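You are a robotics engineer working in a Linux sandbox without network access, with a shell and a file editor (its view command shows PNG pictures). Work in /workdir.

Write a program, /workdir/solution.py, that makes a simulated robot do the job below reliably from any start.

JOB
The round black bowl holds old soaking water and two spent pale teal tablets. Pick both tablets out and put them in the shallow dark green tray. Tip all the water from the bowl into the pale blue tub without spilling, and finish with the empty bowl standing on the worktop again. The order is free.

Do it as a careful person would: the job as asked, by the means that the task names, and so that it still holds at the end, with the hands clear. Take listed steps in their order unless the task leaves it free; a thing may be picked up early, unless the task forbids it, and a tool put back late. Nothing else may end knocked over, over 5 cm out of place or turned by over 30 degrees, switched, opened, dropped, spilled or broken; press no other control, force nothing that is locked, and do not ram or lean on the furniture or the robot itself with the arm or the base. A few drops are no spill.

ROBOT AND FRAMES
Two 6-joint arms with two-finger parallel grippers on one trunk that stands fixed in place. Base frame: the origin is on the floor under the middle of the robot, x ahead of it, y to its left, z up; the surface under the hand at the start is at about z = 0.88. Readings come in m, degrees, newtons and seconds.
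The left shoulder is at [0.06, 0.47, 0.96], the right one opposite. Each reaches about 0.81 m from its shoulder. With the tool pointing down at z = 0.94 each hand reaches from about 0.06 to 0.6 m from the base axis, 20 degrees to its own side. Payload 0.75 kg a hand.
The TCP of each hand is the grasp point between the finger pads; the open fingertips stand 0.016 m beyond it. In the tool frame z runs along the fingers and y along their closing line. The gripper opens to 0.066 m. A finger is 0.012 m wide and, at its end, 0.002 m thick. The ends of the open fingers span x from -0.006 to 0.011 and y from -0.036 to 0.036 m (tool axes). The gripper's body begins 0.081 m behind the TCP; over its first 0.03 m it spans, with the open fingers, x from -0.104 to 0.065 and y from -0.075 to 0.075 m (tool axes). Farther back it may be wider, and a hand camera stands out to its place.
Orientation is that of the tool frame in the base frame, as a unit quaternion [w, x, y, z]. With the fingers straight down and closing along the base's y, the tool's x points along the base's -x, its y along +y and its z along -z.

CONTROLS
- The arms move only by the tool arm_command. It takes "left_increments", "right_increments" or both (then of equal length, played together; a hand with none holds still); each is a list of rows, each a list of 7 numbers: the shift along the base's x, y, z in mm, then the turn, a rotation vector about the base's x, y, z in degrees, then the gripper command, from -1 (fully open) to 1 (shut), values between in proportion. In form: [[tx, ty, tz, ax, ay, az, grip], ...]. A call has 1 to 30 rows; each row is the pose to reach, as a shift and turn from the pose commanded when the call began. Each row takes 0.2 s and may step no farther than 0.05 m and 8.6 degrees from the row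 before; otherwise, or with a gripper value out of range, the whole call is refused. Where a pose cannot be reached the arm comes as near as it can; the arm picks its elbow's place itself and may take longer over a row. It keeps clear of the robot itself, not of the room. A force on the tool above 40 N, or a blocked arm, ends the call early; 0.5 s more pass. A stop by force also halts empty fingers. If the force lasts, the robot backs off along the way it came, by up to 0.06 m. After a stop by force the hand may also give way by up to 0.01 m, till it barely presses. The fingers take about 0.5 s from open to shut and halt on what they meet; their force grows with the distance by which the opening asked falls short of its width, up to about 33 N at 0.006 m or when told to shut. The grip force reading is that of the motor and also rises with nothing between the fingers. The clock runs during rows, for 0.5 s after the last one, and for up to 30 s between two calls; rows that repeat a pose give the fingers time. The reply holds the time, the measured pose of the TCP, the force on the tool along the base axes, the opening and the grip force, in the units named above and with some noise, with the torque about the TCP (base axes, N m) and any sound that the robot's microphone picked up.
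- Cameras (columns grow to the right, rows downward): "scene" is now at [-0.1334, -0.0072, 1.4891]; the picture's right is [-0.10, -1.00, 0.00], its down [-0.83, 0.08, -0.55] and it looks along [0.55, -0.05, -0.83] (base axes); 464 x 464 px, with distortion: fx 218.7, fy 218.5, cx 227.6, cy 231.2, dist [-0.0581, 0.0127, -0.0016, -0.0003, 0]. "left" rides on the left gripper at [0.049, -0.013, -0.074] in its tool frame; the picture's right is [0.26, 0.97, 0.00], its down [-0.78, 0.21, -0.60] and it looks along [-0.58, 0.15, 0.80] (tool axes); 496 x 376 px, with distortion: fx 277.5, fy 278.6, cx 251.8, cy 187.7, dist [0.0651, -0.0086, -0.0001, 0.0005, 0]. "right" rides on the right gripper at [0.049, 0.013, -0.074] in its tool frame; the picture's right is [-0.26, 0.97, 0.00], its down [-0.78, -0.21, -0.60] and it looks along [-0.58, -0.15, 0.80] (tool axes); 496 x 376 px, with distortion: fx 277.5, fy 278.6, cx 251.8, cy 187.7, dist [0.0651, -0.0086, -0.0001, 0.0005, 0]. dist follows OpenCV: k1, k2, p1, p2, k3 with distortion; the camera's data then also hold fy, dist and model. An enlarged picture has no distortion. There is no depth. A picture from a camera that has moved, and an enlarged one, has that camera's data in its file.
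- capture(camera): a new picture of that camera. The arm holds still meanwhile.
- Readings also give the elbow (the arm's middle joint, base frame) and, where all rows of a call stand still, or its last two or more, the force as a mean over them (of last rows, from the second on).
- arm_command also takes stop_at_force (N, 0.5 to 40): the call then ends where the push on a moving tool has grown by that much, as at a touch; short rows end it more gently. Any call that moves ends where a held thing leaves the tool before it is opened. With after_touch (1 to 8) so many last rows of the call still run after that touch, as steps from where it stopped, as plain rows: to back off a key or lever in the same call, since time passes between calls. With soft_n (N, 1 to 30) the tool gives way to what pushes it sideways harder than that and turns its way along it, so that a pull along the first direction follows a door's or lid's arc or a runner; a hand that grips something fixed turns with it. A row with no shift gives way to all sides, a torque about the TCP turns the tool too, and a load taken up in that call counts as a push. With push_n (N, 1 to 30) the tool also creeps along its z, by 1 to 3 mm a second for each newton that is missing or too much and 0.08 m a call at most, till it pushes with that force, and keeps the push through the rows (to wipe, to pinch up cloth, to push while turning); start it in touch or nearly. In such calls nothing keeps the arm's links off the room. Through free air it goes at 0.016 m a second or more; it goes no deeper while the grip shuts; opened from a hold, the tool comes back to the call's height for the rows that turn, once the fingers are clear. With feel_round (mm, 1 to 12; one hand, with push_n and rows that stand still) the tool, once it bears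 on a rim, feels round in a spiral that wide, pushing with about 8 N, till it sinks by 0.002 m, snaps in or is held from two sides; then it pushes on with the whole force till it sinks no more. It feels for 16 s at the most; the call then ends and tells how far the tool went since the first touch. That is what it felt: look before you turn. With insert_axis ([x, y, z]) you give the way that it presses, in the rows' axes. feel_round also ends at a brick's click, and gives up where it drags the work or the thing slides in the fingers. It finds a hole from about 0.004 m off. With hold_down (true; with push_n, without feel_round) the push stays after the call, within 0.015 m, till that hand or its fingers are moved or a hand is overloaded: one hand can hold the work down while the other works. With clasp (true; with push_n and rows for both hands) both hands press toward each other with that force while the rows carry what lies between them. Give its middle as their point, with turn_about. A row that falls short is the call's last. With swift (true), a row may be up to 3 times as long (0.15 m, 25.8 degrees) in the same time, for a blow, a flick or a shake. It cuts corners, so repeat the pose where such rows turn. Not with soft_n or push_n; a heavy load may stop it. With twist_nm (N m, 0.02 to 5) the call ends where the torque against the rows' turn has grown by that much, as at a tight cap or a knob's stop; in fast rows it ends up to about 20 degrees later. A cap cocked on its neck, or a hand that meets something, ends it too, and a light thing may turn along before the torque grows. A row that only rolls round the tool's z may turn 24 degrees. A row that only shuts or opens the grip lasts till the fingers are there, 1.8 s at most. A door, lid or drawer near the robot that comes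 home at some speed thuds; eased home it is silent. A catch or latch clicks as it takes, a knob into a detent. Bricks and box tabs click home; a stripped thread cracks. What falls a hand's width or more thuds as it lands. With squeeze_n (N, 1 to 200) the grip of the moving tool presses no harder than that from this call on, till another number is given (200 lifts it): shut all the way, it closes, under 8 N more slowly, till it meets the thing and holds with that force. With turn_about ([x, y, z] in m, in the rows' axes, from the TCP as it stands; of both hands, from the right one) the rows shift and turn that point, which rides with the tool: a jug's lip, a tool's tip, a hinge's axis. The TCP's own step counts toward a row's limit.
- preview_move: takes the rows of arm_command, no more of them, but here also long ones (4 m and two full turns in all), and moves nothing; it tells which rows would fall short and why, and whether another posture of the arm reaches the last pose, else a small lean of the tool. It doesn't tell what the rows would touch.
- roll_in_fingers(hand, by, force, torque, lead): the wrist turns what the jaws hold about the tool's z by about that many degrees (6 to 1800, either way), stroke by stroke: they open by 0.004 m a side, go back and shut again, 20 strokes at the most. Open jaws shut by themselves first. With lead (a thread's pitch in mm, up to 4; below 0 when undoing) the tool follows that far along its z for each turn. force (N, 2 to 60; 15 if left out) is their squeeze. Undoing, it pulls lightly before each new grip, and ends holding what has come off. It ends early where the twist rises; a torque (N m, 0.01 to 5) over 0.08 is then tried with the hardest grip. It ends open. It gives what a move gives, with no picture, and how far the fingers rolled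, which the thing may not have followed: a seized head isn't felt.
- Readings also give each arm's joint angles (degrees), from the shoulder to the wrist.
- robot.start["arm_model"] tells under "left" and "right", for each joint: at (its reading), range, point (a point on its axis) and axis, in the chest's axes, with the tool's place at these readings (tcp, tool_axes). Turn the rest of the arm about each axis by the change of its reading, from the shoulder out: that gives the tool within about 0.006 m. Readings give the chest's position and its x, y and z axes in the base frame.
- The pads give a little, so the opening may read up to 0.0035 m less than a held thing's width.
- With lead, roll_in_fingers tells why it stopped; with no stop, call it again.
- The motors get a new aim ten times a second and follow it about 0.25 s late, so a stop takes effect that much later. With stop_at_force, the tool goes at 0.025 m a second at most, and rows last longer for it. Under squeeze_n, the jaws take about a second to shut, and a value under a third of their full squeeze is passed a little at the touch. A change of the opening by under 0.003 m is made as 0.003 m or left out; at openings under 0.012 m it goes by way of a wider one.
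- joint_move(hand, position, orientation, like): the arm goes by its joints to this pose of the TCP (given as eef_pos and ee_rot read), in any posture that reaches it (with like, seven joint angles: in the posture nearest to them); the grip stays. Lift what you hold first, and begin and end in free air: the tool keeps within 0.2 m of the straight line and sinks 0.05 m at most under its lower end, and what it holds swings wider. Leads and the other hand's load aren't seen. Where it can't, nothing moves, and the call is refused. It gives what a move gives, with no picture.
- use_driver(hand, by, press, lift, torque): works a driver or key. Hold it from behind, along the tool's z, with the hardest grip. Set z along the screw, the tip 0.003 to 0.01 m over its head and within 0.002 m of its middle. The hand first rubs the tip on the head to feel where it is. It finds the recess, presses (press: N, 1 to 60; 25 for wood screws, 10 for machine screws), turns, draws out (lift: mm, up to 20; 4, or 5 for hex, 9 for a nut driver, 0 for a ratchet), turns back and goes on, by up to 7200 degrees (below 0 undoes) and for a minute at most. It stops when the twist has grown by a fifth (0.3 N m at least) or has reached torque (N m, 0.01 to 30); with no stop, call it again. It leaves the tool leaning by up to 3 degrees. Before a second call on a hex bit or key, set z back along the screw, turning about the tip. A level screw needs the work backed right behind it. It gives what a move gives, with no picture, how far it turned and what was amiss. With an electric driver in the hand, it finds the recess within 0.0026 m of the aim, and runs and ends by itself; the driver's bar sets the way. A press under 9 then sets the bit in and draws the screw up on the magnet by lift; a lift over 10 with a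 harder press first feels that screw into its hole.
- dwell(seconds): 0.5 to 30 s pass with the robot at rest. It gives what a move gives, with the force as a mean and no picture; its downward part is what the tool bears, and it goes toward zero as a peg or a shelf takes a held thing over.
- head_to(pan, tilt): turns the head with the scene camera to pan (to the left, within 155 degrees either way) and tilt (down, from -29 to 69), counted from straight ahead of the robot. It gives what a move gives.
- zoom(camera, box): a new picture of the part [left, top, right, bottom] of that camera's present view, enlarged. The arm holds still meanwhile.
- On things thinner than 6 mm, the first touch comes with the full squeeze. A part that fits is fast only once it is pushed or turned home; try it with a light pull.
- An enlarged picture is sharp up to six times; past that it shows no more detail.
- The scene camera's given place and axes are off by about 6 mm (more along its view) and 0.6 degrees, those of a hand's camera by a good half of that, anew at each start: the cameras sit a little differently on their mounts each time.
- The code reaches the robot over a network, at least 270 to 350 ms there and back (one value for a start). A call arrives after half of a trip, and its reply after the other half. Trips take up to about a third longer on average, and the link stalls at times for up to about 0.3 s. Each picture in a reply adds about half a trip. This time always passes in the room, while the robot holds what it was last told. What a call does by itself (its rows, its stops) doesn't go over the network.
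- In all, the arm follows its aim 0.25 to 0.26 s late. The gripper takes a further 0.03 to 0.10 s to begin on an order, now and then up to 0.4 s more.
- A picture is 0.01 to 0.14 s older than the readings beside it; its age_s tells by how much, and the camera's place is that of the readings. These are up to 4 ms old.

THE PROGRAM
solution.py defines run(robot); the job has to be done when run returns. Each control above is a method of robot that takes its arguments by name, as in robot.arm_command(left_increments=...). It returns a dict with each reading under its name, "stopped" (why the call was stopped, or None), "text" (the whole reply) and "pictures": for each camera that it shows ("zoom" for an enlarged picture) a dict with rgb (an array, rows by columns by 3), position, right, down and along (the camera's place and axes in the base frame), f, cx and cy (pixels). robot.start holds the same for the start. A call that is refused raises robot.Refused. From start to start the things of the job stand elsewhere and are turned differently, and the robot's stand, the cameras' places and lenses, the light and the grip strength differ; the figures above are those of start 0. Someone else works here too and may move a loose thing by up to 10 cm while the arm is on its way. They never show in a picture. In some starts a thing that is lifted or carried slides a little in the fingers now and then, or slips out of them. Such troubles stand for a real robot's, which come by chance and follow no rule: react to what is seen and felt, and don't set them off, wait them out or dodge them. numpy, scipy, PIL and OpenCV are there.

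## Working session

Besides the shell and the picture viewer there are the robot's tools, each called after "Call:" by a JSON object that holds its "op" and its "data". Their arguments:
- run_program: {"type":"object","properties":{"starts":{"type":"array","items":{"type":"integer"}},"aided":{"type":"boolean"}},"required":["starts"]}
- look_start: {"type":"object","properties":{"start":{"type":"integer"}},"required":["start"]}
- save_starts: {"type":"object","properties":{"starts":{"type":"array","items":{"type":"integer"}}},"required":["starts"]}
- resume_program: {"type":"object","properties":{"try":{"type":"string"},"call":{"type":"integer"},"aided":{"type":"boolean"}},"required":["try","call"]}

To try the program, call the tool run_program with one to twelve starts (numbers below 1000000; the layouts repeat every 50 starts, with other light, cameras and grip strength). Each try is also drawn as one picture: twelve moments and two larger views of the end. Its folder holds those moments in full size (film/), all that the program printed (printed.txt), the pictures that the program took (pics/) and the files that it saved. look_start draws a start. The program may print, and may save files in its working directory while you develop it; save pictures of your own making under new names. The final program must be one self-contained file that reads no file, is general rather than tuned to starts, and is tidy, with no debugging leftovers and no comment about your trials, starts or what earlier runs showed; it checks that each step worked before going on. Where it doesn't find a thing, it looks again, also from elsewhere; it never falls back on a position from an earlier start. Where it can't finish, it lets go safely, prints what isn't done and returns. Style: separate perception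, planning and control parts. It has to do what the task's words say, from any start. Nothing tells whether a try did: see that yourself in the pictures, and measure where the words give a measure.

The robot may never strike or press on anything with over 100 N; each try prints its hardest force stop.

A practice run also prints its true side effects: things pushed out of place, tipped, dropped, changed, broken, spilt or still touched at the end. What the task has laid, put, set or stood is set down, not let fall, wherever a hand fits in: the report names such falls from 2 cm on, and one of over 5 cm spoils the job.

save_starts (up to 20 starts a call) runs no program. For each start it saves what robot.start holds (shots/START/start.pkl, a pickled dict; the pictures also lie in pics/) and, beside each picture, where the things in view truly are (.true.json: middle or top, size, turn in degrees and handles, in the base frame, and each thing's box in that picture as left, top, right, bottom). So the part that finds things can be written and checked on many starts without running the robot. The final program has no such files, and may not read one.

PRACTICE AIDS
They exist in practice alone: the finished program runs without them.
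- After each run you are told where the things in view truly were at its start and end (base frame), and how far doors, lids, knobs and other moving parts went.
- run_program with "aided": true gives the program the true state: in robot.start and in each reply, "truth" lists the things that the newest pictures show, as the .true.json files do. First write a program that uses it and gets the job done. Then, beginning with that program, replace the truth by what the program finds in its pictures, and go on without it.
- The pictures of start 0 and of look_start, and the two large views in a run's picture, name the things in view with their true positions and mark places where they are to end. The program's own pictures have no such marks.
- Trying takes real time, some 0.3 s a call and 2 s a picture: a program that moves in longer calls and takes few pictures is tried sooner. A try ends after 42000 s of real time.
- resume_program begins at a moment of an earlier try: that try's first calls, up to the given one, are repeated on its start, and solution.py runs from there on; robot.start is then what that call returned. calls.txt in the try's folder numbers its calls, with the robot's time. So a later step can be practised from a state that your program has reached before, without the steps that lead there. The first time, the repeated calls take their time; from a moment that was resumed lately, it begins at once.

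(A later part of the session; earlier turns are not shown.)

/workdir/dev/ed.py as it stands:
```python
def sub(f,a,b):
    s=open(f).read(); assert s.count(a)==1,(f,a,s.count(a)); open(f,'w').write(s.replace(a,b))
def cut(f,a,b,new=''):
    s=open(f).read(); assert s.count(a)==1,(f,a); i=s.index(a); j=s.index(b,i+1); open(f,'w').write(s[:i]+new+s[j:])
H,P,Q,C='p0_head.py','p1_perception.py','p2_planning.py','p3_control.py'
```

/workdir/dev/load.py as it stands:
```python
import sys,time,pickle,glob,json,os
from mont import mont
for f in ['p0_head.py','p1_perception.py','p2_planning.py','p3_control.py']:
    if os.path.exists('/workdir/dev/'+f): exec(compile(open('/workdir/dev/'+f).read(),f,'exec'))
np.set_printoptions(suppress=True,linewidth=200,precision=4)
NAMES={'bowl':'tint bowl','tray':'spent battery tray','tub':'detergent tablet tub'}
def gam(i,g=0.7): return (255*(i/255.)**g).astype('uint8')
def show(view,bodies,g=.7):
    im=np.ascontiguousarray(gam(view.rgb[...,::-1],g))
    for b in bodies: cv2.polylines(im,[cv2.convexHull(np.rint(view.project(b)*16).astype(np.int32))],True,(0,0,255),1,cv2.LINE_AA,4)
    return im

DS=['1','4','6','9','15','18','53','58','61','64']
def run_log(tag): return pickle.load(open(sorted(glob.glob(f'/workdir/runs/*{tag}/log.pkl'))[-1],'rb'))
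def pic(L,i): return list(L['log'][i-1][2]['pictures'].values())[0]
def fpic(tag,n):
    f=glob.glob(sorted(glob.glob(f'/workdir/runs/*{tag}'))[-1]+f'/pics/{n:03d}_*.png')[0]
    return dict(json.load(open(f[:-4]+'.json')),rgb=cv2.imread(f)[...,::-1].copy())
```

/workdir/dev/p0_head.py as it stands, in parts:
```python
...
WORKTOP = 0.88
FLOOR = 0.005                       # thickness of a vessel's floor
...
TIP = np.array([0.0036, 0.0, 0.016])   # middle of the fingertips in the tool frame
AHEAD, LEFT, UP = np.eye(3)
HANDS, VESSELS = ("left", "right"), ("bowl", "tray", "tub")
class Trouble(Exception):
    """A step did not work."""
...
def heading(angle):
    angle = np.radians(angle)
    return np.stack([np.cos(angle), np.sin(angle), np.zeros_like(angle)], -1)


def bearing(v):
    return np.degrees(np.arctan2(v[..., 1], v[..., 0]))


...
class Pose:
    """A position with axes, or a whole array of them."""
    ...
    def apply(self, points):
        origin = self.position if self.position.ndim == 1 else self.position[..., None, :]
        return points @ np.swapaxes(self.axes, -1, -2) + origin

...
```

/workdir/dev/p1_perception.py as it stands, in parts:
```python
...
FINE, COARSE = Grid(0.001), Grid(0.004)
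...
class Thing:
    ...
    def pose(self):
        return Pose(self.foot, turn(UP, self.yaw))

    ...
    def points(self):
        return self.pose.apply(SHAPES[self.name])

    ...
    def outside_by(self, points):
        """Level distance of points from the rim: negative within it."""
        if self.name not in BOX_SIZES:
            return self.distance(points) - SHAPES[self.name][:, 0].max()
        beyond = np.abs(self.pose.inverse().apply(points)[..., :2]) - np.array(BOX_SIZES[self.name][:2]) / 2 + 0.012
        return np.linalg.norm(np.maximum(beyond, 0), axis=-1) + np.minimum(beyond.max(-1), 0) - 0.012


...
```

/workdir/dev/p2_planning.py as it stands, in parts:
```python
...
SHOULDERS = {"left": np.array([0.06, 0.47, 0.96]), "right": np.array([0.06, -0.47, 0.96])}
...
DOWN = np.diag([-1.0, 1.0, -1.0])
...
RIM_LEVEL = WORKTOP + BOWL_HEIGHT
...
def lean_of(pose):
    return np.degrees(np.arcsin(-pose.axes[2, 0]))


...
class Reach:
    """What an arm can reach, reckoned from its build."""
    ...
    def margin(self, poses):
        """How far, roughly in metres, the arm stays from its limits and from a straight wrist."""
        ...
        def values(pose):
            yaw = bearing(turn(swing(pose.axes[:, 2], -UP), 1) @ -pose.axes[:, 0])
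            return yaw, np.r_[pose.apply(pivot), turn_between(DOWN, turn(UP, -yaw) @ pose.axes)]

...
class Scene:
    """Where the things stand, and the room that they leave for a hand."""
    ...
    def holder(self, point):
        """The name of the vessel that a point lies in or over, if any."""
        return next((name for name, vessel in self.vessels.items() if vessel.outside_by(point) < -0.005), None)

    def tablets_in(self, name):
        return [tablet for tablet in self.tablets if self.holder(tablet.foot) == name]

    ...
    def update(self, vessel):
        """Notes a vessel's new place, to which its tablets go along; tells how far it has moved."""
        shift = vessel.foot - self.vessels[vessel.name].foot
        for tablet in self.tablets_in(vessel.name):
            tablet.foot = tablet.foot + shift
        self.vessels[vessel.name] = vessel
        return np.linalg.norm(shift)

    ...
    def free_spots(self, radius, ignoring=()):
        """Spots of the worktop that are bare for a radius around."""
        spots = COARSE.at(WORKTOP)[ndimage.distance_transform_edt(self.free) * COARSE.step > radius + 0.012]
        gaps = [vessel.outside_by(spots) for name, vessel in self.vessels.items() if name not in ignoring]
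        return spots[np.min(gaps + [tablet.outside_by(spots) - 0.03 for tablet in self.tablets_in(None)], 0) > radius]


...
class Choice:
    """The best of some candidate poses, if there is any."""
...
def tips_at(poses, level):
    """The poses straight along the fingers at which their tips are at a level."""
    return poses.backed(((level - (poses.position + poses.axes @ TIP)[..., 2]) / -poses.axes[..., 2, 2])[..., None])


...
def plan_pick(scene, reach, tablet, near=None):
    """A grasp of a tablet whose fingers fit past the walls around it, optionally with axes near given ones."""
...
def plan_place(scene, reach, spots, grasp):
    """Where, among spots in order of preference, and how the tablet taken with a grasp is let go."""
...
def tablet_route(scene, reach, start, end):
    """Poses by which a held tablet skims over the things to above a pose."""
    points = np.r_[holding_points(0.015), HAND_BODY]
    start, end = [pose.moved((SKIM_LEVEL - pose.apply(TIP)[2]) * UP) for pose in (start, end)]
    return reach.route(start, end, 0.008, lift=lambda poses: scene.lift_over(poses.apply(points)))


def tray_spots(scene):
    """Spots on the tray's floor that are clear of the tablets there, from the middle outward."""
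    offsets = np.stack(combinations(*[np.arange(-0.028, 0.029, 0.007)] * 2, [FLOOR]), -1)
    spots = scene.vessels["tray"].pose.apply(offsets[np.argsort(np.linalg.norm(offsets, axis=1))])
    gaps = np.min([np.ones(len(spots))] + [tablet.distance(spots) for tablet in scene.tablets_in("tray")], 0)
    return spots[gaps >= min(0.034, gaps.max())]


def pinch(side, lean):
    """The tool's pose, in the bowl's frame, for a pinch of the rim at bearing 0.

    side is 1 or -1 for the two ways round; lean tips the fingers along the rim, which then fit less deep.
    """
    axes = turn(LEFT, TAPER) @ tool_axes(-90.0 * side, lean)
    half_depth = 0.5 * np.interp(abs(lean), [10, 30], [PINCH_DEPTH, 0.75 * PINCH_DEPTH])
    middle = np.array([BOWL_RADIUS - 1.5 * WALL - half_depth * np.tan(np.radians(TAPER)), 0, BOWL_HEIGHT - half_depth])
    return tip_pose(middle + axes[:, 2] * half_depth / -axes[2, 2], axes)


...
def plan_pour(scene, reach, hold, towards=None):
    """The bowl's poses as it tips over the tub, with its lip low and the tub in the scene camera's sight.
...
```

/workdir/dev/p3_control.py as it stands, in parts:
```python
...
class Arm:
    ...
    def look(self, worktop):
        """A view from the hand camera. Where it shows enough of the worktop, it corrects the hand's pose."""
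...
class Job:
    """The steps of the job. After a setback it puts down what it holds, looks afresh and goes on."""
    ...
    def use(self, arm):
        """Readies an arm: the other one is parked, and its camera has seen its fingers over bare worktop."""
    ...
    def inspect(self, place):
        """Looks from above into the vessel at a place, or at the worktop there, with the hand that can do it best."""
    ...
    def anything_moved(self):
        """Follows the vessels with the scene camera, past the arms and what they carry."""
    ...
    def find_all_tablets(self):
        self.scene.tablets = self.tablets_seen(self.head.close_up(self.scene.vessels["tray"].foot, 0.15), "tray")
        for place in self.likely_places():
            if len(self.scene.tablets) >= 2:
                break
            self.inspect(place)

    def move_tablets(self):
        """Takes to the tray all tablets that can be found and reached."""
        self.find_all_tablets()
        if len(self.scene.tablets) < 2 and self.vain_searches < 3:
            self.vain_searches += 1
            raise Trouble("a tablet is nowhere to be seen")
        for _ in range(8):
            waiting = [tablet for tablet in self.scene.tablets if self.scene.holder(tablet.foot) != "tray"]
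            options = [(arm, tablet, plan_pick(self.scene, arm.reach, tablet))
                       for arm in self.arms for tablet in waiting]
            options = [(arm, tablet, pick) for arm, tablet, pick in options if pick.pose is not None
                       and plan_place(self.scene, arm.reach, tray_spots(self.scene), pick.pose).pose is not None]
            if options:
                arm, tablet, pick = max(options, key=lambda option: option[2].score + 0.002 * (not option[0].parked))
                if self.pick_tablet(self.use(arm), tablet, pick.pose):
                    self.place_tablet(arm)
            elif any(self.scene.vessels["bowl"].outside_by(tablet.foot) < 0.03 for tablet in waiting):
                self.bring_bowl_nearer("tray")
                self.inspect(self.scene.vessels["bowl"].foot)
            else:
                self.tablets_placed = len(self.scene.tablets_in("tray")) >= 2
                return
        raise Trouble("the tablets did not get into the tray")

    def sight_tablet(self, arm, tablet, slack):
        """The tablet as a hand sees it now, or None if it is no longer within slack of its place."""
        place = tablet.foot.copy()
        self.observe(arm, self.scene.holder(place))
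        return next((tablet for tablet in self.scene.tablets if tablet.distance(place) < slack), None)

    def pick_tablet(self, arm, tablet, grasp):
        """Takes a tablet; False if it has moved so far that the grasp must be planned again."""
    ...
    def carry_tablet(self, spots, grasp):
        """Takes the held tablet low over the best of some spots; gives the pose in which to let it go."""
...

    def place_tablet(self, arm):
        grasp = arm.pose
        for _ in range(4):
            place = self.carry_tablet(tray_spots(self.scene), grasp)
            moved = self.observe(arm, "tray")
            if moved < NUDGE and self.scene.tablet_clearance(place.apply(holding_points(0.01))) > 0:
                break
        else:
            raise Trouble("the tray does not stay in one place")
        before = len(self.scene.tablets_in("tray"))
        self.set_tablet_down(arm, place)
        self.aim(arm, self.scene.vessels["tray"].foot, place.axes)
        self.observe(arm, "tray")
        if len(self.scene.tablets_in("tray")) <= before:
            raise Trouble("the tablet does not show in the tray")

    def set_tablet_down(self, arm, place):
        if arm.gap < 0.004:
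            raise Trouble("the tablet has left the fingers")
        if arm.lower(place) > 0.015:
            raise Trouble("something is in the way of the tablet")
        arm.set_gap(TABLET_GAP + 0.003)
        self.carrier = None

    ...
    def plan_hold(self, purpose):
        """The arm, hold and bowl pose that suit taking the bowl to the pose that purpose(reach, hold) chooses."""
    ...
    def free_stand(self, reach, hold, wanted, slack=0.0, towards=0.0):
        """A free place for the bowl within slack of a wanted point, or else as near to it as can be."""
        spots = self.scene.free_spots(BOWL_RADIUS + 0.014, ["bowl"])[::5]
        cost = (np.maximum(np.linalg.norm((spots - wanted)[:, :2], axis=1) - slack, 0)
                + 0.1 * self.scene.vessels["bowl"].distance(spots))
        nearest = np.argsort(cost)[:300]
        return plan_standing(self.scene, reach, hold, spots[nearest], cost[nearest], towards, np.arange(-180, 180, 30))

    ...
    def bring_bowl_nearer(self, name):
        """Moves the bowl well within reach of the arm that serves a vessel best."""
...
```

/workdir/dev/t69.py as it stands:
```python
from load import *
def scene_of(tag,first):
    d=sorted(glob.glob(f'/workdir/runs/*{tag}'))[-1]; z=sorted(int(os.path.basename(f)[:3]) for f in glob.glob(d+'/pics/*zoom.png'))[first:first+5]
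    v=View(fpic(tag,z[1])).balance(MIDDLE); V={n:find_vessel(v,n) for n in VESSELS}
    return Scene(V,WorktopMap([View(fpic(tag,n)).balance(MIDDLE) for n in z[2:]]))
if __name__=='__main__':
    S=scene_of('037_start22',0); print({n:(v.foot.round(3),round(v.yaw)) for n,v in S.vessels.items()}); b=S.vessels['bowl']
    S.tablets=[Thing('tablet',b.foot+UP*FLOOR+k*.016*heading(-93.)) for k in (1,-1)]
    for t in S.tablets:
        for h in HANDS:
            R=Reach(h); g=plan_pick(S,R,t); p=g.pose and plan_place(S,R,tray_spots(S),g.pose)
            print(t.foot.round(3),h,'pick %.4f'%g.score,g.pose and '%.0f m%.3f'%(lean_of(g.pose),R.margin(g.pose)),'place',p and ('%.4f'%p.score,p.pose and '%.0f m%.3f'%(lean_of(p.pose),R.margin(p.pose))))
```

```bash
cd /workdir/dev; cat p1_perception.py
```

```text
# ---------------------------------------------------------------------------------- perception

class Grid:
    """A raster over the work area: rows run along x and columns along y."""

    def __init__(self, step, low=(0.16, -0.5), high=(0.8, 0.5)):
        self.step, self.low = step, np.array(low)
        self.xy = np.stack(np.meshgrid(*[np.arange(a, b, step) for a, b in zip(low, high)], indexing="ij"), -1)

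    def at(self, z):
        return np.dstack([self.xy, np.full(self.xy.shape[:2], z)])

    def cells(self, points):
        return np.rint((points[..., :2] - self.low) / self.step).astype(np.int32)

    def lookup(self, image, points):
        cells = self.cells(points)
        return image[np.clip(cells[..., 0], 0, image.shape[0] - 1), np.clip(cells[..., 1], 0, image.shape[1] - 1)]


FINE, COARSE = Grid(0.001), Grid(0.004)
MIDDLE = (np.abs(COARSE.xy - [0.42, 0]) < [0.12, 0.35]).all(-1)     # mostly bare worktop
NEAR = (COARSE.xy[..., 0] < 0.66) & (np.abs(COARSE.xy[..., 1]) < 0.42)
WITHIN_REACH = (COARSE.xy[..., 0] < 0.73) & (np.abs(COARSE.xy[..., 1]) < 0.42)


def above(value, low, high):
    return np.clip((value - low) / (high - low), 0, 1)


class View:
    """A picture together with the camera that took it."""

    def __init__(self, picture):
        self.rgb = picture["rgb"].astype(np.float32)
        u, _, vt = np.linalg.svd(np.array([picture["right"], picture["down"], picture["along"]]).T)
        self.pose = Pose(np.array(picture["position"], float), u @ vt)
        self.lens = np.array([[picture["f"], 0, picture["cx"]],
                              [0, picture.get("fy", picture["f"]), picture["cy"]], [0, 0, 1.0]])
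        self.dist = np.array(picture.get("dist", np.zeros(5)), float)
        self.open = np.ones(self.rgb.shape[:2], bool)

    def seen_from(self, pose):
        view = copy.copy(self)
        view.pose = pose
        return view

    def blinded(self, bodies):
        """The view with what lies behind some convex bodies left out of account."""
        view = copy.copy(self)
        covered = np.any([silhouette(self, body) for body in bodies], 0)
        view.open = self.open & ~ndimage.binary_dilation(covered, iterations=4)
        return view

    def project(self, points):
        local = (points - self.pose.position) @ self.pose.axes
        flat = local[..., :2] / np.maximum(local[..., 2:], 0.05 * np.linalg.norm(local, axis=-1, keepdims=True))
        beyond = np.maximum(np.linalg.norm(flat, axis=-1, keepdims=True) / 1.7, 1)     # where the lens model ends
        x, y = np.moveaxis(flat / beyond, -1, 0)
        r2 = x * x + y * y
        k1, k2, p1, p2, k3 = self.dist
        gain = 1 + r2 * (k1 + r2 * (k2 + r2 * k3))
        bent = np.stack([x * gain + 2 * p1 * x * y + p2 * (r2 + 2 * x * x),
                         y * gain + 2 * p2 * x * y + p1 * (r2 + 2 * y * y)], -1)
        return bent * beyond * self.lens[[0, 1], [0, 1]] + self.lens[:2, 2]

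    def magnification(self, point):
        """Pixels to the metre at a point."""
        return self.lens[0, 0] / np.linalg.norm(point - self.pose.position)

    def rays(self, pixels):
        flat = cv2.undistortPoints(np.asarray(pixels, float).reshape(-1, 1, 2), self.lens, self.dist)[:, 0]
        return np.c_[flat, np.ones(len(flat))] @ self.pose.axes.T

    def on_level(self, pixels, z):
        rays = self.rays(pixels)
        return self.pose.position + rays * ((z - self.pose.position[2]) / rays[:, 2:])

    def from_above(self, image, points):
        """Resamples an image of this view on a raster of points; what is out of view is 0."""
        pixels = self.project(points).astype(np.float32)
        return cv2.remap(image, pixels[..., 0], pixels[..., 1], cv2.INTER_LINEAR)

    def balance(self, bare):
        """Derives colour measures that are relative to the bare worktop, given as a mask on COARSE."""
        samples = self.from_above(self.rgb, COARSE.at(WORKTOP))[bare]
        samples = samples[samples.min(1) > 0]
        if len(samples) < 50:
            samples = self.rgb.reshape(-1, 3)
        level = samples.mean(1)
        grey = np.median(samples[level >= 0.5 * np.percentile(level, 90)], 0)
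        smooth = cv2.GaussianBlur(self.rgb, (0, 0), 1.2)
        red, green, blue = np.moveaxis(np.log((smooth + 2) / (grey + 2)), -1, 0)
        self.light, self.greenness, self.blueness = (red + green + blue) / 3, green - red, blue - green
        self.glare = smooth.max(2) > 248
        self.brightness = (self.rgb / grey).mean(2)
        self.darkness = -3 * self.brightness
        return self

    def likeness(self, name):
        """How well each pixel's colour suits a vessel or the worktop, from 0 to 1."""
        light, green, blue = self.light, self.greenness, self.blueness
        if name == "bowl":
            return above(-light, 0.4, 0.7) * above(blue - green, -0.17, -0.09)
        if name == "tray":
            return above(green - blue, 0.08, 0.17) * above(green, 0.05, 0.11) * above(-light, -0.15, 0.05)
        if name == "tub":
            pale_blue = above(green + blue, 0.06, 0.14) * above(blue, -0.02, 0.03)
            return np.maximum(pale_blue, self.glare) * above(light, -0.3, -0.05)
        tint = np.maximum(np.abs(green), np.maximum(np.abs(blue), np.abs(green + blue)))
        return ((tint < 0.08) & (light > -0.55) & (light < 0.45) & ~self.glare).astype(np.float32)


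def ring(radius, z, count=48):
    angles = np.linspace(0, 2 * np.pi, count, endpoint=False)
    return np.c_[radius * np.cos(angles), radius * np.sin(angles), np.full(count, z)]


def rounded_box(length, width, z, corner=0.012):
    points = ring(corner, z, 24) @ turn(UP, 7.5).T
    points[:, :2] += np.sign(points[:, :2]) * [length / 2 - corner, width / 2 - corner]
    return points


SHAPES = {"bowl": np.r_[ring(BOWL_FOOT_RADIUS, 0), ring(BOWL_RADIUS, BOWL_HEIGHT)],
          "tablet": np.r_[ring(TABLET_RADIUS, TABLET_HEIGHT - 0.001, 24), ring(TABLET_RADIUS, TABLET_HEIGHT, 24)],
          **{name: np.r_[rounded_box(a - 0.005, b - 0.005, 0.005), rounded_box(a - 0.002, b - 0.002, h)]
             for name, (a, b, h) in BOX_SIZES.items()}}


@dataclass(eq=False)
class Thing:
    name: str
    foot: np.ndarray        # the middle of its underside
    yaw: float = 0.0
    support: float = 0.0    # the share of its outline that the picture bore out

    @property
    def pose(self):
        return Pose(self.foot, turn(UP, self.yaw))

    @property
    def points(self):
        return self.pose.apply(SHAPES[self.name])

    @property
    def height(self):
        return SHAPES[self.name][:, 2].max()

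    @property
    def middle(self):
        return self.foot + 0.5 * self.height * UP

    def distance(self, point):
        return np.linalg.norm(point[..., :2] - self.foot[:2], axis=-1)

    def outside_by(self, points):
        """Level distance of points from the rim: negative within it."""
        if self.name not in BOX_SIZES:
            return self.distance(points) - SHAPES[self.name][:, 0].max()
        beyond = np.abs(self.pose.inverse().apply(points)[..., :2]) - np.array(BOX_SIZES[self.name][:2]) / 2 + 0.012
        return np.linalg.norm(np.maximum(beyond, 0), axis=-1) + np.minimum(beyond.max(-1), 0) - 0.012


def outline_weights(pixels, spacing):
    """Evenly spaced samples of a convex outline, as blends of its corners, and their outward normals."""
    hull = cv2.convexHull(pixels.astype(np.float32), returnPoints=False)[:, 0]
    edges = pixels[np.roll(hull, -1)] - pixels[hull]
    lengths = np.maximum(np.linalg.norm(edges, axis=1), 1e-6)
    starts = np.cumsum(lengths) - lengths
    along = np.arange(0, lengths.sum(), max(spacing, lengths.sum() / 300))
    edge = np.searchsorted(starts, along, side="right") - 1
    share = (along - starts[edge]) / lengths[edge]
    weights = np.zeros((len(along), len(pixels)))
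    weights[np.arange(len(along)), hull[edge]] = 1 - share
    weights[np.arange(len(along)), np.roll(hull, -1)[edge]] += share
    normals = unit(edges[edge] @ np.array([[0.0, -1.0], [1.0, 0.0]]))
    outward = np.sign(((weights @ pixels - pixels.mean(0)) * normals).sum(1, keepdims=True))
    return weights, normals * outward


def fit_outlines(view, image, bodies, start, reaches, prior):
    """Fits convex bodies to the places where an image falls off from their inside to their outside.

    bodies(values) gives a list of point sets; prior is how far each value may be expected to stray.
    Returns the values and the share of the outline in sight that lies on such an edge.
    """
    values, support, image = np.array(start, float), 0.0, np.where(view.open, image, np.nan)
    for reach in reaches:
        samples = [outline_weights(view.project(body), 2.0) for body in bodies(values)]
        normals = np.vstack([normal for _, normal in samples])

        def outline(v):
            return view.project(np.vstack([w @ body for (w, _), body in zip(samples, bodies(v))]))

        steps = np.arange(-reach - 3, reach + 3.1, 0.5)
        lines = outline(values)[:, None] + normals[:, None] * steps[:, None]
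        profile = ndimage.map_coordinates(image, [lines[..., 1], lines[..., 0]], order=1, cval=np.nan)
        fall = np.nan_to_num(-ndimage.gaussian_filter1d(profile, 2.0, axis=1, order=1))[:, 5:-5]
        rows, peak = np.arange(len(fall)), fall[:, 1:-1].argmax(1) + 1
        before, best, after = fall[rows, peak - 1], fall[rows, peak], fall[rows, peak + 1]
        found = (best > 0.0375) & (best >= np.maximum(before, after))
        if found.sum() < 8:
            return values, 0.0
        offset = steps[peak + 5] + 0.25 * (before - after) / np.minimum(before - 2 * best + after, -1e-9)
        edges = outline(values) + normals * np.where(found, offset, 0)[:, None]

        def misfit(v):
            return np.r_[((outline(v) - edges) * normals).sum(1)[found], (v - start) / prior]

        values = least_squares(misfit, values, loss="cauchy", f_scale=max(0.7, reach / 6), x_scale=prior).x
        in_sight = max(np.isfinite(profile).all(1).sum(), found.sum(), 0.6 * len(found))
        support = (np.abs(misfit(values)[:found.sum()]) < 0.7 * reach).sum() / in_sight
    return values, support


def fit_thing(view, image, guess, slack):
    """Refines where a thing stands that is light in an image, given a guess that is good to about slack.

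    The size is left a little free for vessels: colour edges are blurred, and the range is not exact.
    """
    def bodies(values):
        x, y, yaw, size = values
        return [Thing(guess.name, np.array([x, y, guess.foot[2]]), yaw).pose.apply(SHAPES[guess.name] * size)]

    reaches = np.clip(view.magnification(guess.foot) * np.array([slack, slack / 2, 0.0025]), 3, 30)
    prior = np.array([0.02, 0.02, *{"tablet": (0.01, 1e-5), "bowl": (0.01, 0.003)}.get(guess.name, (20.0, 0.01))])
    (x, y, yaw, size), support = fit_outlines(view, image, bodies, [*guess.foot[:2], guess.yaw, 1.0], reaches, prior)
    return Thing(guess.name, np.array([x, y, guess.foot[2]]), yaw, support * (abs(size - 1) < 0.1))


def silhouette(view, points):
    mask = np.zeros(view.rgb.shape[:2], np.uint8)
    cv2.fillConvexPoly(mask, cv2.convexHull(np.rint(view.project(points)).astype(np.int32)), 1)
    return mask > 0


def disc(radius, step):
    size = 2 * int(radius / step) + 1
    return cv2.getStructuringElement(cv2.MORPH_ELLIPSE, (size, size)).astype(np.float32)


def blobs(view, image, grid, z, radius, allowed, count):
    """The places, best first, where a round patch at height z stands out in an image."""
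    top = view.from_above(image * view.open, grid.at(z))
    inner, middle, outer = [disc(radius * scale, grid.step) for scale in (0.9, 1.35, 1.8)]
    sums = [cv2.filter2D(top, -1, kernel, borderType=cv2.BORDER_CONSTANT) for kernel in (inner, middle, outer)]
    score = (sums[0] / inner.sum() - 0.8 * (sums[2] - sums[1]) / (outer.sum() - middle.sum())) * allowed
    places = []
    while len(places) < count and score.max() > 0.25:
        places.append(grid.xy[np.unravel_index(score.argmax(), score.shape)])
        score[np.linalg.norm(grid.xy - places[-1], axis=-1) < 1.5 * radius] = 0
    return places


def find_vessel(view, name, near=None):
    """The bowl, tray or tub in a view, optionally not far from where it was; None if it doesn't show."""
    likeness = view.likeness(name)
    edges = view.darkness if name == "bowl" else likeness
    allowed = WITHIN_REACH if near is None else near.distance(COARSE.xy) < 0.15

    def filling(thing):
        mask = silhouette(view, thing.points) & view.open
        return likeness[mask].mean() if mask.any() else 0.0

    found = [] if near is None else [fit_thing(view, edges, near, 0.008)]
    level = WORKTOP if near is None else near.foot[2]
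    middle = level + SHAPES[name][:, 2].max() * 0.55
    shifts = np.stack(combinations(*[np.arange(-0.024, 0.025, 0.008)] * 2, [0]), -1)
    yaws = [0] if name == "bowl" else range(0, 180, 10)
    for place in blobs(view, likeness, COARSE, middle, 0.05 if name == "bowl" else 0.06, allowed, 3):
        guess = max((Thing(name, np.array([*place, level]), yaw) for yaw in yaws), key=filling)
        guess = max((Thing(name, guess.foot + shift, guess.yaw) for shift in shifts), key=filling)
        if filling(guess) > 0.4:
            guess = fit_thing(view, edges, guess, 0.015)
            for yaw in (0,) if name == "bowl" else (0, 90):
                found.append(fit_thing(view, edges, Thing(name, guess.foot, guess.yaw + yaw), 0.008))
    found = [thing for thing in found if thing.support > 0.45 and filling(thing) > 0.5]
    return max(found, key=lambda thing: thing.support * filling(thing), default=None)


def floor_in_sight(view, bowl, inset):
    """The mask of where the bowl's floor shows past its rim."""
    floor, opening = ring(BOWL_FOOT_RADIUS - inset, FLOOR), ring(BOWL_RADIUS - inset, BOWL_HEIGHT)
    return silhouette(view, bowl.pose.apply(floor)) & silhouette(view, bowl.pose.apply(opening))


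def has_left(view, vessel):
    """Whether bare worktop shows where a vessel is thought to stand."""
    inside = silhouette(view, vessel.middle + 0.9 * (vessel.points - vessel.middle))
    bare = (view.likeness("worktop") > view.likeness(vessel.name)) & inside & view.open
    if vessel.name == "bowl":
        bare &= ~floor_in_sight(view, vessel, -0.008)      # water is as grey as the worktop
    glint = max(int(0.003 * view.magnification(vessel.middle)), 1)     # thin glints are as grey, too
    return ndimage.binary_opening(bare, iterations=glint).sum() > 0.015 * inside.sum()


def find_tablets(view, region, z):
    """The tablets that lie at height z in a region, a mask on COARSE.

    They show as discs that are greener than their ground or, in a vessel, lighter.
    """
    ground = region & (view.from_above(view.open.astype(np.float32), COARSE.at(z)) > 0.99)
    if not ground.any():
        return []
    level = np.exp(view.light)
    mint = view.greenness * level / (level + 0.25)
    usual_level, usual_mint = [np.median(view.from_above(image, COARSE.at(z))[ground]) for image in (level, mint)]
    image = above(mint - usual_mint, 0.02, 0.1)
    if z > WORKTOP:
        image = np.maximum(image, above(level - usual_level, 0.1, 0.6))
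    else:
        image = image * above(view.light, -0.45, -0.15) * above(np.abs(view.blueness - 0.06), 0.1, 0.07)
    grid = Grid(0.0015, COARSE.xy[ground].min(0) - 0.025, COARSE.xy[ground].max(0) + 0.025)
    tablets = []
    for place in blobs(view, image, grid, z + TABLET_HEIGHT, TABLET_RADIUS, COARSE.lookup(region, grid.xy), 4):
        tablet = fit_thing(view, image, Thing("tablet", np.array([*place, z])), 0.005)
        if tablet.support > 0.45 and all(tablet.distance(other.foot) > TABLET_RADIUS for other in tablets):
            tablets.append(tablet)
    return tablets[:2]


def holds_water(view, bowl):
    """Whether the bowl's floor has the light grey of water and not its own black."""
    shows = floor_in_sight(view, bowl, 0.008)
    return shows.any() and np.percentile(view.brightness[shows], 30) > 0.33


def speckle(view):
    """The worktop's grain as seen from above on FINE, and the mask of where it shows."""
    points = FINE.at(WORKTOP)
    level = np.log(view.from_above(view.brightness, points) + 0.04)
    grain = cv2.GaussianBlur(level, (0, 0), 1.0) - cv2.GaussianBlur(level, (0, 0), 3.5)
    plain = (view.from_above(view.likeness("worktop"), points) > 0.5) & (np.abs(grain) < 0.14)
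    plain = cv2.erode(cv2.medianBlur(plain.astype(np.uint8), 3), np.ones((7, 7), np.uint8)) > 0
    return np.clip(grain, -0.06, 0.06) * plain, plain


class WorktopMap:
    """What the scene camera tells of the worktop: its grain, and where it is bare."""

    def __init__(self, views):
        self.eye = views[0].pose.position
        self.grain = np.zeros(FINE.xy.shape[:2], np.float32)
        plain = np.zeros(self.grain.shape, bool)
        for view in views:
            grain, shows = speckle(view)
            self.grain[shows & ~plain] = grain[shows & ~plain]
            plain |= shows
        energy = cv2.cornerMinEigenVal(cv2.GaussianBlur(self.grain, (0, 0), 1.0), 15)
        speckled = plain & (energy > 0.3 * np.median(energy[plain & COARSE.lookup(MIDDLE, FINE.xy)]))
        patches, _ = ndimage.label(ndimage.binary_opening(FINE.lookup(speckled, COARSE.xy), np.ones((3, 3))))
        self.bare = patches == 1 + np.bincount(patches.ravel(), minlength=2)[1:].argmax()

    def covered(self, points):
        """The spots of the worktop that points hide from the scene camera."""
        sight = points - self.eye
        return self.eye + sight * (WORKTOP - self.eye[2]) / sight[..., 2:]

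    def free(self, things):
        """Where on COARSE nothing but some known things stands on the worktop."""
        hidden = np.zeros(self.bare.shape, np.uint8)
        for thing in things:
            cv2.fillConvexPoly(hidden, cv2.convexHull(COARSE.cells(self.covered(thing.points))[:, ::-1].copy()), 1)
        free = self.bare | ndimage.binary_dilation(hidden, iterations=3)
        return ~ndimage.binary_opening(np.pad(~free, 2, constant_values=True), np.ones((4, 4)))[2:-2, 2:-2]

    def clutter_heights(self, free):
        """The most that whatever stands beyond the free worktop can rise above it, on COARSE."""
        clutter = ~free & (COARSE.xy[..., 0] > np.percentile(COARSE.xy[free][:, 0], 15))
        heights, standing = np.zeros(free.shape), clutter.copy()
        for height in np.arange(0, 0.1, 0.005):
            standing &= COARSE.lookup(clutter, self.covered(COARSE.at(WORKTOP + height)))
            heights += 0.005 * standing
        return ndimage.maximum_filter(heights, 5)

    def matches(self, view, reach, half=14):
        """Pixels of a view and the points of the map whose grain they show."""
        grain, plain = speckle(view)
        cover = cv2.blur(plain.astype(np.float32), (2 * half + 1,) * 2, borderType=cv2.BORDER_CONSTANT)
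        cells = np.argwhere(cover[half:-half:10, half:-half:10] > 0.75) * 10 + half
        cells = cells[np.argsort(np.linalg.norm(FINE.xy[tuple(cells.T)] - view.pose.position[:2], axis=1))[:600]]
        padded, span = np.pad(self.grain, reach + half), 2 * (reach + half) + 1
        pairs = []
        for i, j in cells[::max(1, len(cells) // 200)]:
            patch = grain[i - half:i + half + 1, j - half:j + half + 1]
            score = cv2.matchTemplate(padded[i:i + span, j:j + span], patch, cv2.TM_CCORR_NORMED)
            a, b = np.unravel_index(score.argmax(), score.shape)
            if score[a, b] > 0.4 and 0 < min(a, b) and max(a, b) < 2 * reach:
                finer = [0.5 * (low - high) / min(low - 2 * peak + high, -1e-9)
                         for low, peak, high in (score[a - 1:a + 2, b], score[a, b - 1:b + 2])]
                pairs.append([*FINE.xy[i, j], *(FINE.xy[i, j] + (np.array([a, b]) + finer - reach) * FINE.step)])
        pairs = np.reshape(pairs, (-1, 2, 2))
        return pairs[:, 0], pairs[:, 1]

    def locate(self, view):
        """The view with its camera's true pose, or None if too little of the worktop shows."""
        for reach in (45, 10, 4):
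            seen, mapped = self.matches(view.balance(self.bare), reach)
            if len(seen) < 12:
                return None
            if reach > 10:
                _, agree = cv2.estimateAffine2D(seen * 1000, mapped * 1000, ransacReprojThreshold=2.5)
                seen, mapped = seen[agree[:, 0] > 0], mapped[agree[:, 0] > 0]
                if len(seen) < 8:
                    return None
            pixels = view.project(np.c_[seen, np.full(len(seen), WORKTOP)])

            def corrected(change):
                return view.seen_from(view.pose.moved(change[:3] / 1000, change[3:]))

            def misfit(change):
                miss = (corrected(change).on_level(pixels, WORKTOP)[:, :2] - mapped) * 1000
                return np.r_[miss.ravel(), change * [0.02, 0.02, 0.02, 0.05, 0.05, 0.05]]

            fit = least_squares(misfit, np.zeros(6), loss="cauchy", f_scale=1.0 if reach > 10 else 0.4)
            view = corrected(fit.x)
        close = np.linalg.norm(fit.fun[:-6].reshape(-1, 2), axis=1) < 0.8
        spread = np.sqrt(np.linalg.eigvalsh(np.cov(mapped[close].T))) if close.sum() >= 25 else [0.0]
        return view.balance(self.bare) if min(spread) > 0.015 else None


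def calibrate_mount(view, nominal, gap):
    """The hand camera's pose in the tool frame, from the outline of the fingers, and the support for it."""
    def fingers(change):
        correction = nominal @ nominal.moved(change[:3], change[3:]).inverse()
        return [correction.apply(finger_points(gap, side, (0, 0.035))) for side in (-1, 1)]

    prior = np.array([0.004, 0.004, 0.004, 0.1, 0.1, 0.1])
    change, support = fit_outlines(view.seen_from(nominal), view.darkness, fingers, np.zeros(6), (30, 14, 6, 3), prior)
    return nominal.moved(change[:3], change[3:]), support


def range_error(view, bowl):
    """The shift of a camera, in its own axes, that gives the bowl its known size."""
    def body(values):
        return [SHAPES["bowl"] * values[2] + [*values[:2], WORKTOP]]

    (x, y, scale), support = fit_outlines(view, view.darkness, body, [*bowl.foot[:2], 1.0], (8, 4, 3),
                                          np.array([0.02, 0.02, 0.1]))
    if support < 0.6 or abs(scale - 1) > 0.06:
        return np.zeros(3)
    return (view.pose.position - [x, y, WORKTOP]) @ view.pose.axes * (1 / scale - 1)
```

```bash
cd /workdir/dev; cat > e1.py <<'EOF'
from ed import *
sub(Q,'''def pinch(side, lean):''','''def shared_spots(scene):
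    """Free spots of the worktop that both arms reach, the easiest first."""
    spots = scene.free_spots(0.04)[::7]
    farthest = np.max([np.linalg.norm(spots - shoulder, axis=1) for shoulder in SHOULDERS.values()], 0)
    return spots[np.argsort(farthest)[:15]]


def pinch(side, lean):''')
cut(C,'''    def move_tablets(self):''','''    def sight_tablet(''','''    def tray_servers(self):
        """The arms that reach into the tray with ease or, if none does, the one that reaches it best."""
        scores = [plan_place(self.scene, arm.reach, tray_spots(self.scene), Pose(UP, DOWN)).score for arm in self.arms]
        if not np.isfinite(max(scores)):
            raise Trouble("the tray is out of reach")
        return [arm for arm, score in zip(self.arms, scores) if score >= min(max(scores), 0.005)]

    def choose_pick(self, tablets):
        """The arm, tablet and grasp for the next pick, if there is any; an arm that serves the tray goes first."""
        servers, options = self.tray_servers(), []
        for arm, tablet in itertools.product(self.arms, tablets):
            pick = plan_pick(self.scene, arm.reach, tablet)
            if pick.pose is not None:
                options.append((pick.score + 0.002 * (not arm.parked) + (arm in servers), arm, tablet, pick.pose))
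        return max(options, key=lambda option: option[0], default=[None])[1:]

    def move_tablets(self):
        """Takes to the tray all tablets that can be found and reached."""
        self.find_all_tablets()
        if len(self.scene.tablets) < 2 and self.vain_searches < 3:
            self.vain_searches += 1
            raise Trouble("a tablet is nowhere to be seen")
        for _ in range(10):
            waiting = [tablet for tablet in self.scene.tablets if self.scene.holder(tablet.foot) != "tray"]
            choice = waiting and self.choose_pick(waiting)
            if choice:
                arm, tablet, grasp = choice
                if self.pick_tablet(self.use(arm), tablet, grasp):
                    self.place_tablet(arm)
            elif any(self.scene.vessels["bowl"].outside_by(tablet.foot) < 0.03 for tablet in waiting):
                self.bring_bowl_nearer("tray")
                self.inspect(self.scene.vessels["bowl"].foot)
            else:
                self.tablets_placed = len(self.scene.tablets_in("tray")) >= 2
                return
        raise Trouble("the tablets did not get into the tray")

''')
sub(C,'''    def place_tablet(self, arm):
        grasp = arm.pose
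        for _ in range(4):
''','''    def hand_over(self, arm, grasp):
        """Lays the held tablet on the worktop, where the other arm can take it."""
        for _ in range(3):
            place = self.carry_tablet(shared_spots(self.scene), grasp)
            arm.look(self.worktop)
            if not self.anything_moved():
                break
        self.set_tablet_down(arm, place)
        self.releases.append(arm.tip)
        self.scene.tablets.append(Thing("tablet", np.r_[arm.tip[:2], WORKTOP]))

    def place_tablet(self, arm):
        """Sets the held tablet down in the tray or, if that is too far for this arm, hands it over."""
        grasp = arm.pose
        for _ in range(4):
            if arm not in self.tray_servers():
                self.hand_over(arm, grasp)
                return
''')
EOF
python3 e1.py
cat > t70.py <<'EOF'
from t69 import *
class A:
    def __init__(s,h): s.reach=Reach(h); s.hand=h; s.parked=True
S=scene_of('037_start22',0); b=S.vessels['bowl']
S.tablets=[Thing('tablet',b.foot+UP*FLOOR+k*.016*heading(-93.)) for k in (1,-1)]
J=Job.__new__(Job); J.scene=S; J.arms=[A(h) for h in HANDS]
for _ in range(5):
    w=[t for t in S.tablets if S.holder(t.foot)!='tray']
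    if not w: break
    t0=time.time(); sv=J.tray_servers(); t1=time.time(); c=J.choose_pick(w); print([a.hand for a in sv],'%.2f %.2f'%(t1-t0,time.time()-t1))
    if not c: print('none'); break
    a,t,g=c; S.tablets.remove(t); p=plan_place(S,a.reach,tray_spots(S) if a in sv else shared_spots(S),g)
    tip=p.pose.apply(TIP); print(a.hand,t.foot.round(3),'->',tip.round(3),'%.4f'%p.score,round(lean_of(g)),round(lean_of(p.pose)))
    S.tablets.append(Thing('tablet',np.r_[tip[:2],WORKTOP+FLOOR*(a in sv)]))
EOF
python3 t70.py
```

```text
['left'] 0.16 0.33
left [ 0.399 -0.016  0.885] -> [0.567 0.08  0.89 ] 0.0172 16 30
['left'] 0.04 0.12
right [0.4   0.016 0.885] -> [ 0.316 -0.04   0.884] 0.0224 16 20
['left'] 0.04 0.18
left [ 0.316 -0.04   0.88 ] -> [0.599 0.095 0.891] 0.0099 16 40
```

```bash
cd /workdir/dev; cat > mc.py <<'EOF'
import os; os.environ['OMP_NUM_THREADS']='1'; os.environ['OPENBLAS_NUM_THREADS']='1'
from load import *
class A:
    def __init__(s,h): s.reach=Reach(h); s.hand=h; s.parked=True
class FW(WorktopMap):
    def __init__(s,edge):
        s.eye=np.array([-.13,0,1.49]); s.bare=(COARSE.xy[...,0]>edge)&(COARSE.xy[...,0]<.76)
    def free(s,things): return s.bare.copy()
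def layout(rng,shift):
    while True:
        V={'bowl':Thing('bowl',np.array([rng.uniform(.28,.42),rng.uniform(-.06,.19),WORKTOP])),
           'tray':Thing('tray',np.array([rng.uniform(.39,.64),rng.uniform(-.11,.26),WORKTOP]),rng.uniform(0,180)),
           'tub':Thing('tub',np.array([rng.uniform(.29,.50),rng.uniform(-.28,-.04),WORKTOP]),rng.uniform(0,180))}
        if shift:
            n=rng.choice(VESSELS); V[n].foot=V[n].foot+rng.uniform(.04,.1)*heading(rng.uniform(0,360))
        if min(v.points[:,0].min() for v in V.values())<.215: continue
        if all(a.outside_by(b.points).min()>.02 for a in V.values() for b in V.values() if a is not b): return V
def nearer(J,name):
    wanted=min(SHOULDERS.values(),key=J.scene.vessels[name].distance); slack=.45 if name=='tray' else .6
    plan=J.plan_hold(lambda r,h:J.free_stand(r,h,wanted,slack))
    if not plan: return False
    a,h,b=plan; st=J.free_stand(a.reach,h,wanted,slack,bearing(b.axes[:,0])).pose
    J.scene.update(Thing('bowl',st.position)); return True
def sim(seed):
    rng=np.random.default_rng(seed); V=layout(rng,seed%3==0); S=Scene(V,FW(.2)); yaw=rng.uniform(0,180)
    txt=' '.join('%s(%.2f,%.2f)'%(n,*v.foot[:2]) for n,v in V.items())
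    S.tablets=[Thing('tablet',V['bowl'].foot+UP*FLOOR+k*.016*heading(yaw)) for k in (1,-1)]
    J=Job.__new__(Job); J.scene=S; J.arms=[A(h) for h in HANDS]; o=[]
    try:
        for _ in range(10):
            w=[t for t in S.tablets if S.holder(t.foot)!='tray']
            if not w: break
            sv=J.tray_servers(); c=J.choose_pick(w)
            if not c:
                o.append('N')
                if not nearer(J,'tray'): o.append('DEAD'); break
                continue
            a,t,g=c; S.tablets.remove(t); p=plan_place(S,a.reach,tray_spots(S) if a in sv else shared_spots(S),g)
            if p.pose is None: o.append('DEADplace'); break
            r=tablet_route(S,a.reach,tips_at(g,RIM_LEVEL+.01),p.pose); m=a.reach.margin(r).min()
            o.append(a.hand[0]+('' if a in sv else 'H')+('(%.0f)'%(p.score*1000) if p.score<.005 else '')+('[m%.0f]'%(m*1000) if m<-.005 else ''))
            S.tablets.append(Thing('tablet',np.r_[p.pose.apply(TIP)[:2],WORKTOP+FLOOR*(a in sv)]))
        else: o.append('LOOP')
    except Trouble as e: o.append('DEAD '+str(e))
    def sp(r,h):
        p=plan_pour(S,r,h); return Choice(p.pose and p.pose[0],p.score)
    for _ in range(3):
        plan=J.plan_hold(sp)
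        if plan: o.append('| '+plan[0].hand[0]); break
        o.append('| N')
        if not nearer(J,'tub'): o.append('DEAD'); break
    else: o.append('DEAD')
    return '%d %s %s'%(seed,txt,' '.join(o))
if __name__=='__main__':
    for s in (range(int(sys.argv[1]),int(sys.argv[2])) if sys.argv[1]!='l' else map(int,sys.argv[2:])): print(sim(s),flush=True)
EOF
(timeout 550 python3 mc.py 0 100 > mc_a.txt 2>&1 &) ; timeout 550 python3 mc.py 100 200 > mc_b.txt 2>&1; sleep 5; cat mc_a.txt mc_b.txt | wc -l; cat mc_a.txt mc_b.txt | cut -d' ' -f5- | sort | uniq -c | sort -rn | head -50
```

```text
198
     89 l l | r
     14 l rH l | r
     14 l l | N | r
     11 l l | l
      6 lH r lH r | r
      6 l N l | r
      4 rH l rH l | r
      4 r lH r | r
      3 l l(4) | r
      2 rH l N l | r
      2 r l | r
      2 lH r lH r | l
      2 l rH l(3) | r
      2 l r | r
      2 l lH r | r
      2 l lH r | N | r
      1 r rH l | r
      1 r r(-1) | r
      1 r r | r
      1 r lH r(4) | r
      1 r lH r(3) | r
      1 r N r(4) | r
      1 r N r(-0) | r
      1 lH r(3) lH r(1) | r
      1 lH r(1) lH r(-5) | r
      1 lH r lH r(4) | r
      1 lH r lH r(4) | N | r
      1 lH r lH r(3) | N | r
      1 lH r lH r(2) | N | r
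      1 lH r lH r(1) | r
      1 lH r lH r | N | r
      1 lH r N r(0) | r
      1 lH r N r | r
      1 l(4) l(3) | r
      1 l(2) l(-4) | r
      1 l(1) l(-7) | r
      1 l rH l(1) | r
      1 l rH l | l
      1 l lH r(4) | r
      1 l lH r(4) | N | r
      1 l l(4) | l
      1 l l(1) | r
      1 l l(1) | N | r
      1 l l(-5) | N | r
      1 l l(-2) | r
      1 l l(-1) | r
      1 l l(-0) | N | r
      1 l N l(3) | r
      1 l N l(1) | l
```

```bash
cd /workdir/dev; sleep 10; cat mc_a.txt mc_b.txt | grep -E "DEAD|LOOP|\[m|\(-[0-9]+\) " ; echo; cat mc_a.txt mc_b.txt | grep -E "lH r lH r" | head -20
```

```text
33 bowl(0.34,0.08) tray(0.62,0.05) tub(0.37,-0.10) l l(-2) | r
86 bowl(0.41,0.13) tray(0.61,0.01) tub(0.45,-0.19) l l(-5) | N | r
91 bowl(0.32,0.17) tray(0.59,-0.00) tub(0.48,-0.21) l l(-0) | N | r
102 bowl(0.30,0.09) tray(0.64,0.03) tub(0.39,-0.07) l(1) l(-7) | r
128 bowl(0.35,0.04) tray(0.61,0.02) tub(0.44,-0.25) l l(-1) | r
135 bowl(0.30,-0.03) tray(0.61,-0.03) tub(0.41,-0.12) r r(-1) | r
156 bowl(0.43,-0.02) tray(0.61,-0.01) tub(0.37,-0.18) r N r(-0) | r
177 bowl(0.40,0.05) tray(0.63,-0.01) tub(0.31,-0.05) lH r(1) lH r(-5) | r
186 bowl(0.36,0.10) tray(0.67,0.09) tub(0.49,-0.22) l(2) l(-4) | r

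4 bowl(0.41,0.07) tray(0.63,-0.08) tub(0.37,-0.09) lH r lH r(1) | r
7 bowl(0.37,0.16) tray(0.58,-0.03) tub(0.47,-0.28) lH r lH r | N | r
12 bowl(0.41,0.17) tray(0.61,-0.09) tub(0.38,-0.15) lH r lH r(4) | N | r
13 bowl(0.38,0.08) tray(0.53,-0.09) tub(0.36,-0.26) lH r lH r | r
14 bowl(0.35,0.08) tray(0.58,-0.09) tub(0.44,-0.18) lH r lH r | r
28 bowl(0.40,0.16) tray(0.58,-0.10) tub(0.36,-0.07) lH r lH r | l
35 bowl(0.39,0.17) tray(0.59,-0.05) tub(0.37,-0.28) lH r lH r(2) | N | r
47 bowl(0.38,0.13) tray(0.51,-0.07) tub(0.36,-0.23) lH r lH r | r
94 bowl(0.31,0.14) tray(0.57,-0.09) tub(0.35,-0.14) lH r lH r | r
112 bowl(0.30,0.15) tray(0.59,-0.10) tub(0.39,-0.08) lH r lH r | r
119 bowl(0.41,0.12) tray(0.59,-0.06) tub(0.30,-0.14) lH r lH r | l
140 bowl(0.37,0.10) tray(0.57,-0.03) tub(0.41,-0.17) lH r lH r(4) | r
158 bowl(0.30,0.15) tray(0.52,-0.07) tub(0.30,-0.10) lH r lH r | r
179 bowl(0.41,0.18) tray(0.63,-0.06) tub(0.32,-0.20) lH r lH r(3) | N | r
```

```bash
cd /workdir/dev; cat > t71.py <<'EOF'
from t69 import *
seen=set()
for d in sorted(glob.glob('/workdir/runs/0*_start*'))[::-1]:
    tag=os.path.basename(d); n=int(tag.split('start')[1])%50
    if int(tag[:3]) not in (12,14,17,25,29,31,33,37) or n in seen: continue
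    try: S=scene_of(tag,0)
    except Exception as e: print(tag,'x'); continue
    seen.add(n); sc=[plan_place(S,Reach(h),tray_spots(S),Pose(UP,DOWN)) for h in HANDS]
    print(tag,' '.join('%s(%.2f,%.2f)'%(n,*v.foot[:2]) for n,v in S.vessels.items()),['%.0f'%(1000*s.score) for s in sc],flush=True)
EOF
python3 t71.py 2>&1 | tail -40
```

```text
037_start25 bowl(0.33,0.12) tray(0.50,0.07) tub(0.35,-0.18) ['18', '10']
037_start24 bowl(0.32,0.13) tray(0.47,0.22) tub(0.38,-0.14) ['23', '-inf']
037_start23 bowl(0.33,0.11) tray(0.43,-0.08) tub(0.38,-0.26) ['14', '23']
037_start22 bowl(0.40,-0.00) tray(0.57,0.09) tub(0.39,-0.17) ['17', '-23']
037_start21 bowl(0.31,0.15) tray(0.51,0.19) tub(0.32,-0.04) ['23', '-inf']
037_start20 bowl(0.29,0.03) tray(0.50,0.08) tub(0.31,-0.12) ['21', '3']
033_start66 bowl(0.32,0.13) tray(0.49,0.06) tub(0.33,-0.20) ['20', '8']
033_start53 bowl(0.30,0.05) tray(0.46,0.04) tub(0.37,-0.13) ['21', '14']
033_start52 bowl(0.33,0.14) tray(0.51,0.12) tub(0.38,-0.13) ['22', '-4']
033_start51 bowl(0.31,0.07) tray(0.47,0.04) tub(0.33,-0.18) ['21', '16']
033_start18 bowl(0.30,0.13) tray(0.47,0.06) tub(0.33,-0.15) ['20', '11']
033_start15 bowl(0.40,0.06) tray(0.39,0.26) tub(0.29,-0.09) ['22', '-inf']
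031_start60 bowl(0.38,0.11) tray(0.55,0.11) tub(0.45,-0.14) ['17', '-15']
031_start50 bowl(0.34,0.10) tray(0.56,0.08) tub(0.44,-0.11) ['20', '-4']
031_start19 bowl(0.33,0.10) tray(0.51,0.09) tub(0.29,-0.16) ['21', '0']
031_start17 bowl(0.32,0.10) tray(0.52,0.05) tub(0.29,-0.09) ['17', '5']
029_start54 bowl(0.39,0.17) tray(0.64,0.06) tub(0.49,-0.13) ['4', '-inf']
029_start14 bowl(0.33,0.11) tray(0.50,-0.05) tub(0.32,-0.15) ['10', '20']
029_start13 bowl(0.31,0.06) tray(0.51,0.08) tub(0.36,-0.19) ['18', '5']
029_start12 bowl(0.34,0.14) tray(0.51,0.04) tub(0.38,-0.14) ['18', '11']
029_start11 bowl(0.29,0.15) tray(0.52,0.08) tub(0.32,-0.12) ['19', '-0']
025_start9 bowl(0.34,0.09) tray(0.56,0.07) tub(0.34,-0.08) ['19', '-4']
025_start8 bowl(0.29,0.15) tray(0.45,0.11) tub(0.39,-0.11) ['22', '8']
025_start6 bowl(0.35,-0.02) tray(0.43,0.15) tub(0.46,-0.20) ['23', '0']
025_start5 bowl(0.30,0.13) tray(0.52,0.10) tub(0.37,-0.08) ['19', '3']
017_start7 bowl(0.29,0.10) tray(0.48,0.08) tub(0.37,-0.16) ['22', '7']
```

```bash
cd /workdir/dev; ls ../runs/037_start20 ../runs/037_start20/film; cat mont.py; cat t28.py; ls ../runs/037_start20/pics | tail -12
```

```text
../runs/037_start20:
calls.txt
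film
film.png
pics
printed.txt
solution.py

../runs/037_start20/film:
00_0s.png
01_25s.png
02_47s.png
03_77s.png
04_99s.png
05_126s.png
06_157s.png
07_196s.png
08_247s.png
09_312s.png
10_394s.png
11_474s.png
import sys,pickle,numpy as np,cv2
def mont(ims,cols):
    h=max(i.shape[0] for i in ims); w=max(i.shape[1] for i in ims)
    rows=(len(ims)+cols-1)//cols
    M=np.zeros((rows*h,cols*w,3),np.uint8)
    for k,i in enumerate(ims):
        M[k//cols*h:k//cols*h+i.shape[0],k%cols*w:k%cols*w+i.shape[1]]=i
    return M
if __name__=='__main__':
    ims=[]
    for s in range(20):
        d=pickle.load(open(f'shots/{s}/start.pkl','rb'))
        im=cv2.resize(d['pictures']['scene']['rgb'][60:300,60:400,::-1].copy(),None,fx=1.4,fy=1.4,interpolation=cv2.INTER_CUBIC)
        cv2.putText(im,str(s),(5,20),0,0.7,(0,255,255),2)
        ims.append(im)
    cv2.imwrite('dev/m0.png',mont(ims[:12],3));cv2.imwrite('dev/m1.png',mont(ims[12:],3))
from load import *
ims=[]
for tag in sys.argv[1:]:
    L=run_log(tag); z=[i+1 for i,(n,k,o) in enumerate(L['log']) if n=='zoom']
    w=lambda i:L['log'][i-1][1]['box'][2]-L['log'][i-1][1]['box'][0]
    wide=[i for i in z if w(i)>170]
    a,b=View(pic(L,wide[0])).balance(MIDDLE),View(pic(L,wide[-1])).balance(MIDDLE)
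    T={t['name']:t for t in L['start']['truth']}; c=np.array(T[NAMES['tub']]['centre'])
    G=Grid(.0008,c[:2]-.18,c[:2]+.18).at(WORKTOP)
    A,B=[v.from_above(v.brightness,G)[::-1,::-1] for v in (a,b)]
    d=B/(A+.05); d=d-cv2.GaussianBlur(d,(0,0),8)
    ims+=[np.dstack([np.clip(B*150,0,255)]*3).astype('uint8'),np.dstack([np.clip(128+d*700,0,255)]*3).astype('uint8')]
cv2.imwrite('v.png',mont(ims[::2]+ims[1::2],len(ims)//2))
265_zoom.json
265_zoom.png
267_zoom.json
267_zoom.png
287_zoom.json
287_zoom.png
310_zoom.json
310_zoom.png
311_zoom.json
311_zoom.png
312_zoom.json
312_zoom.png
```

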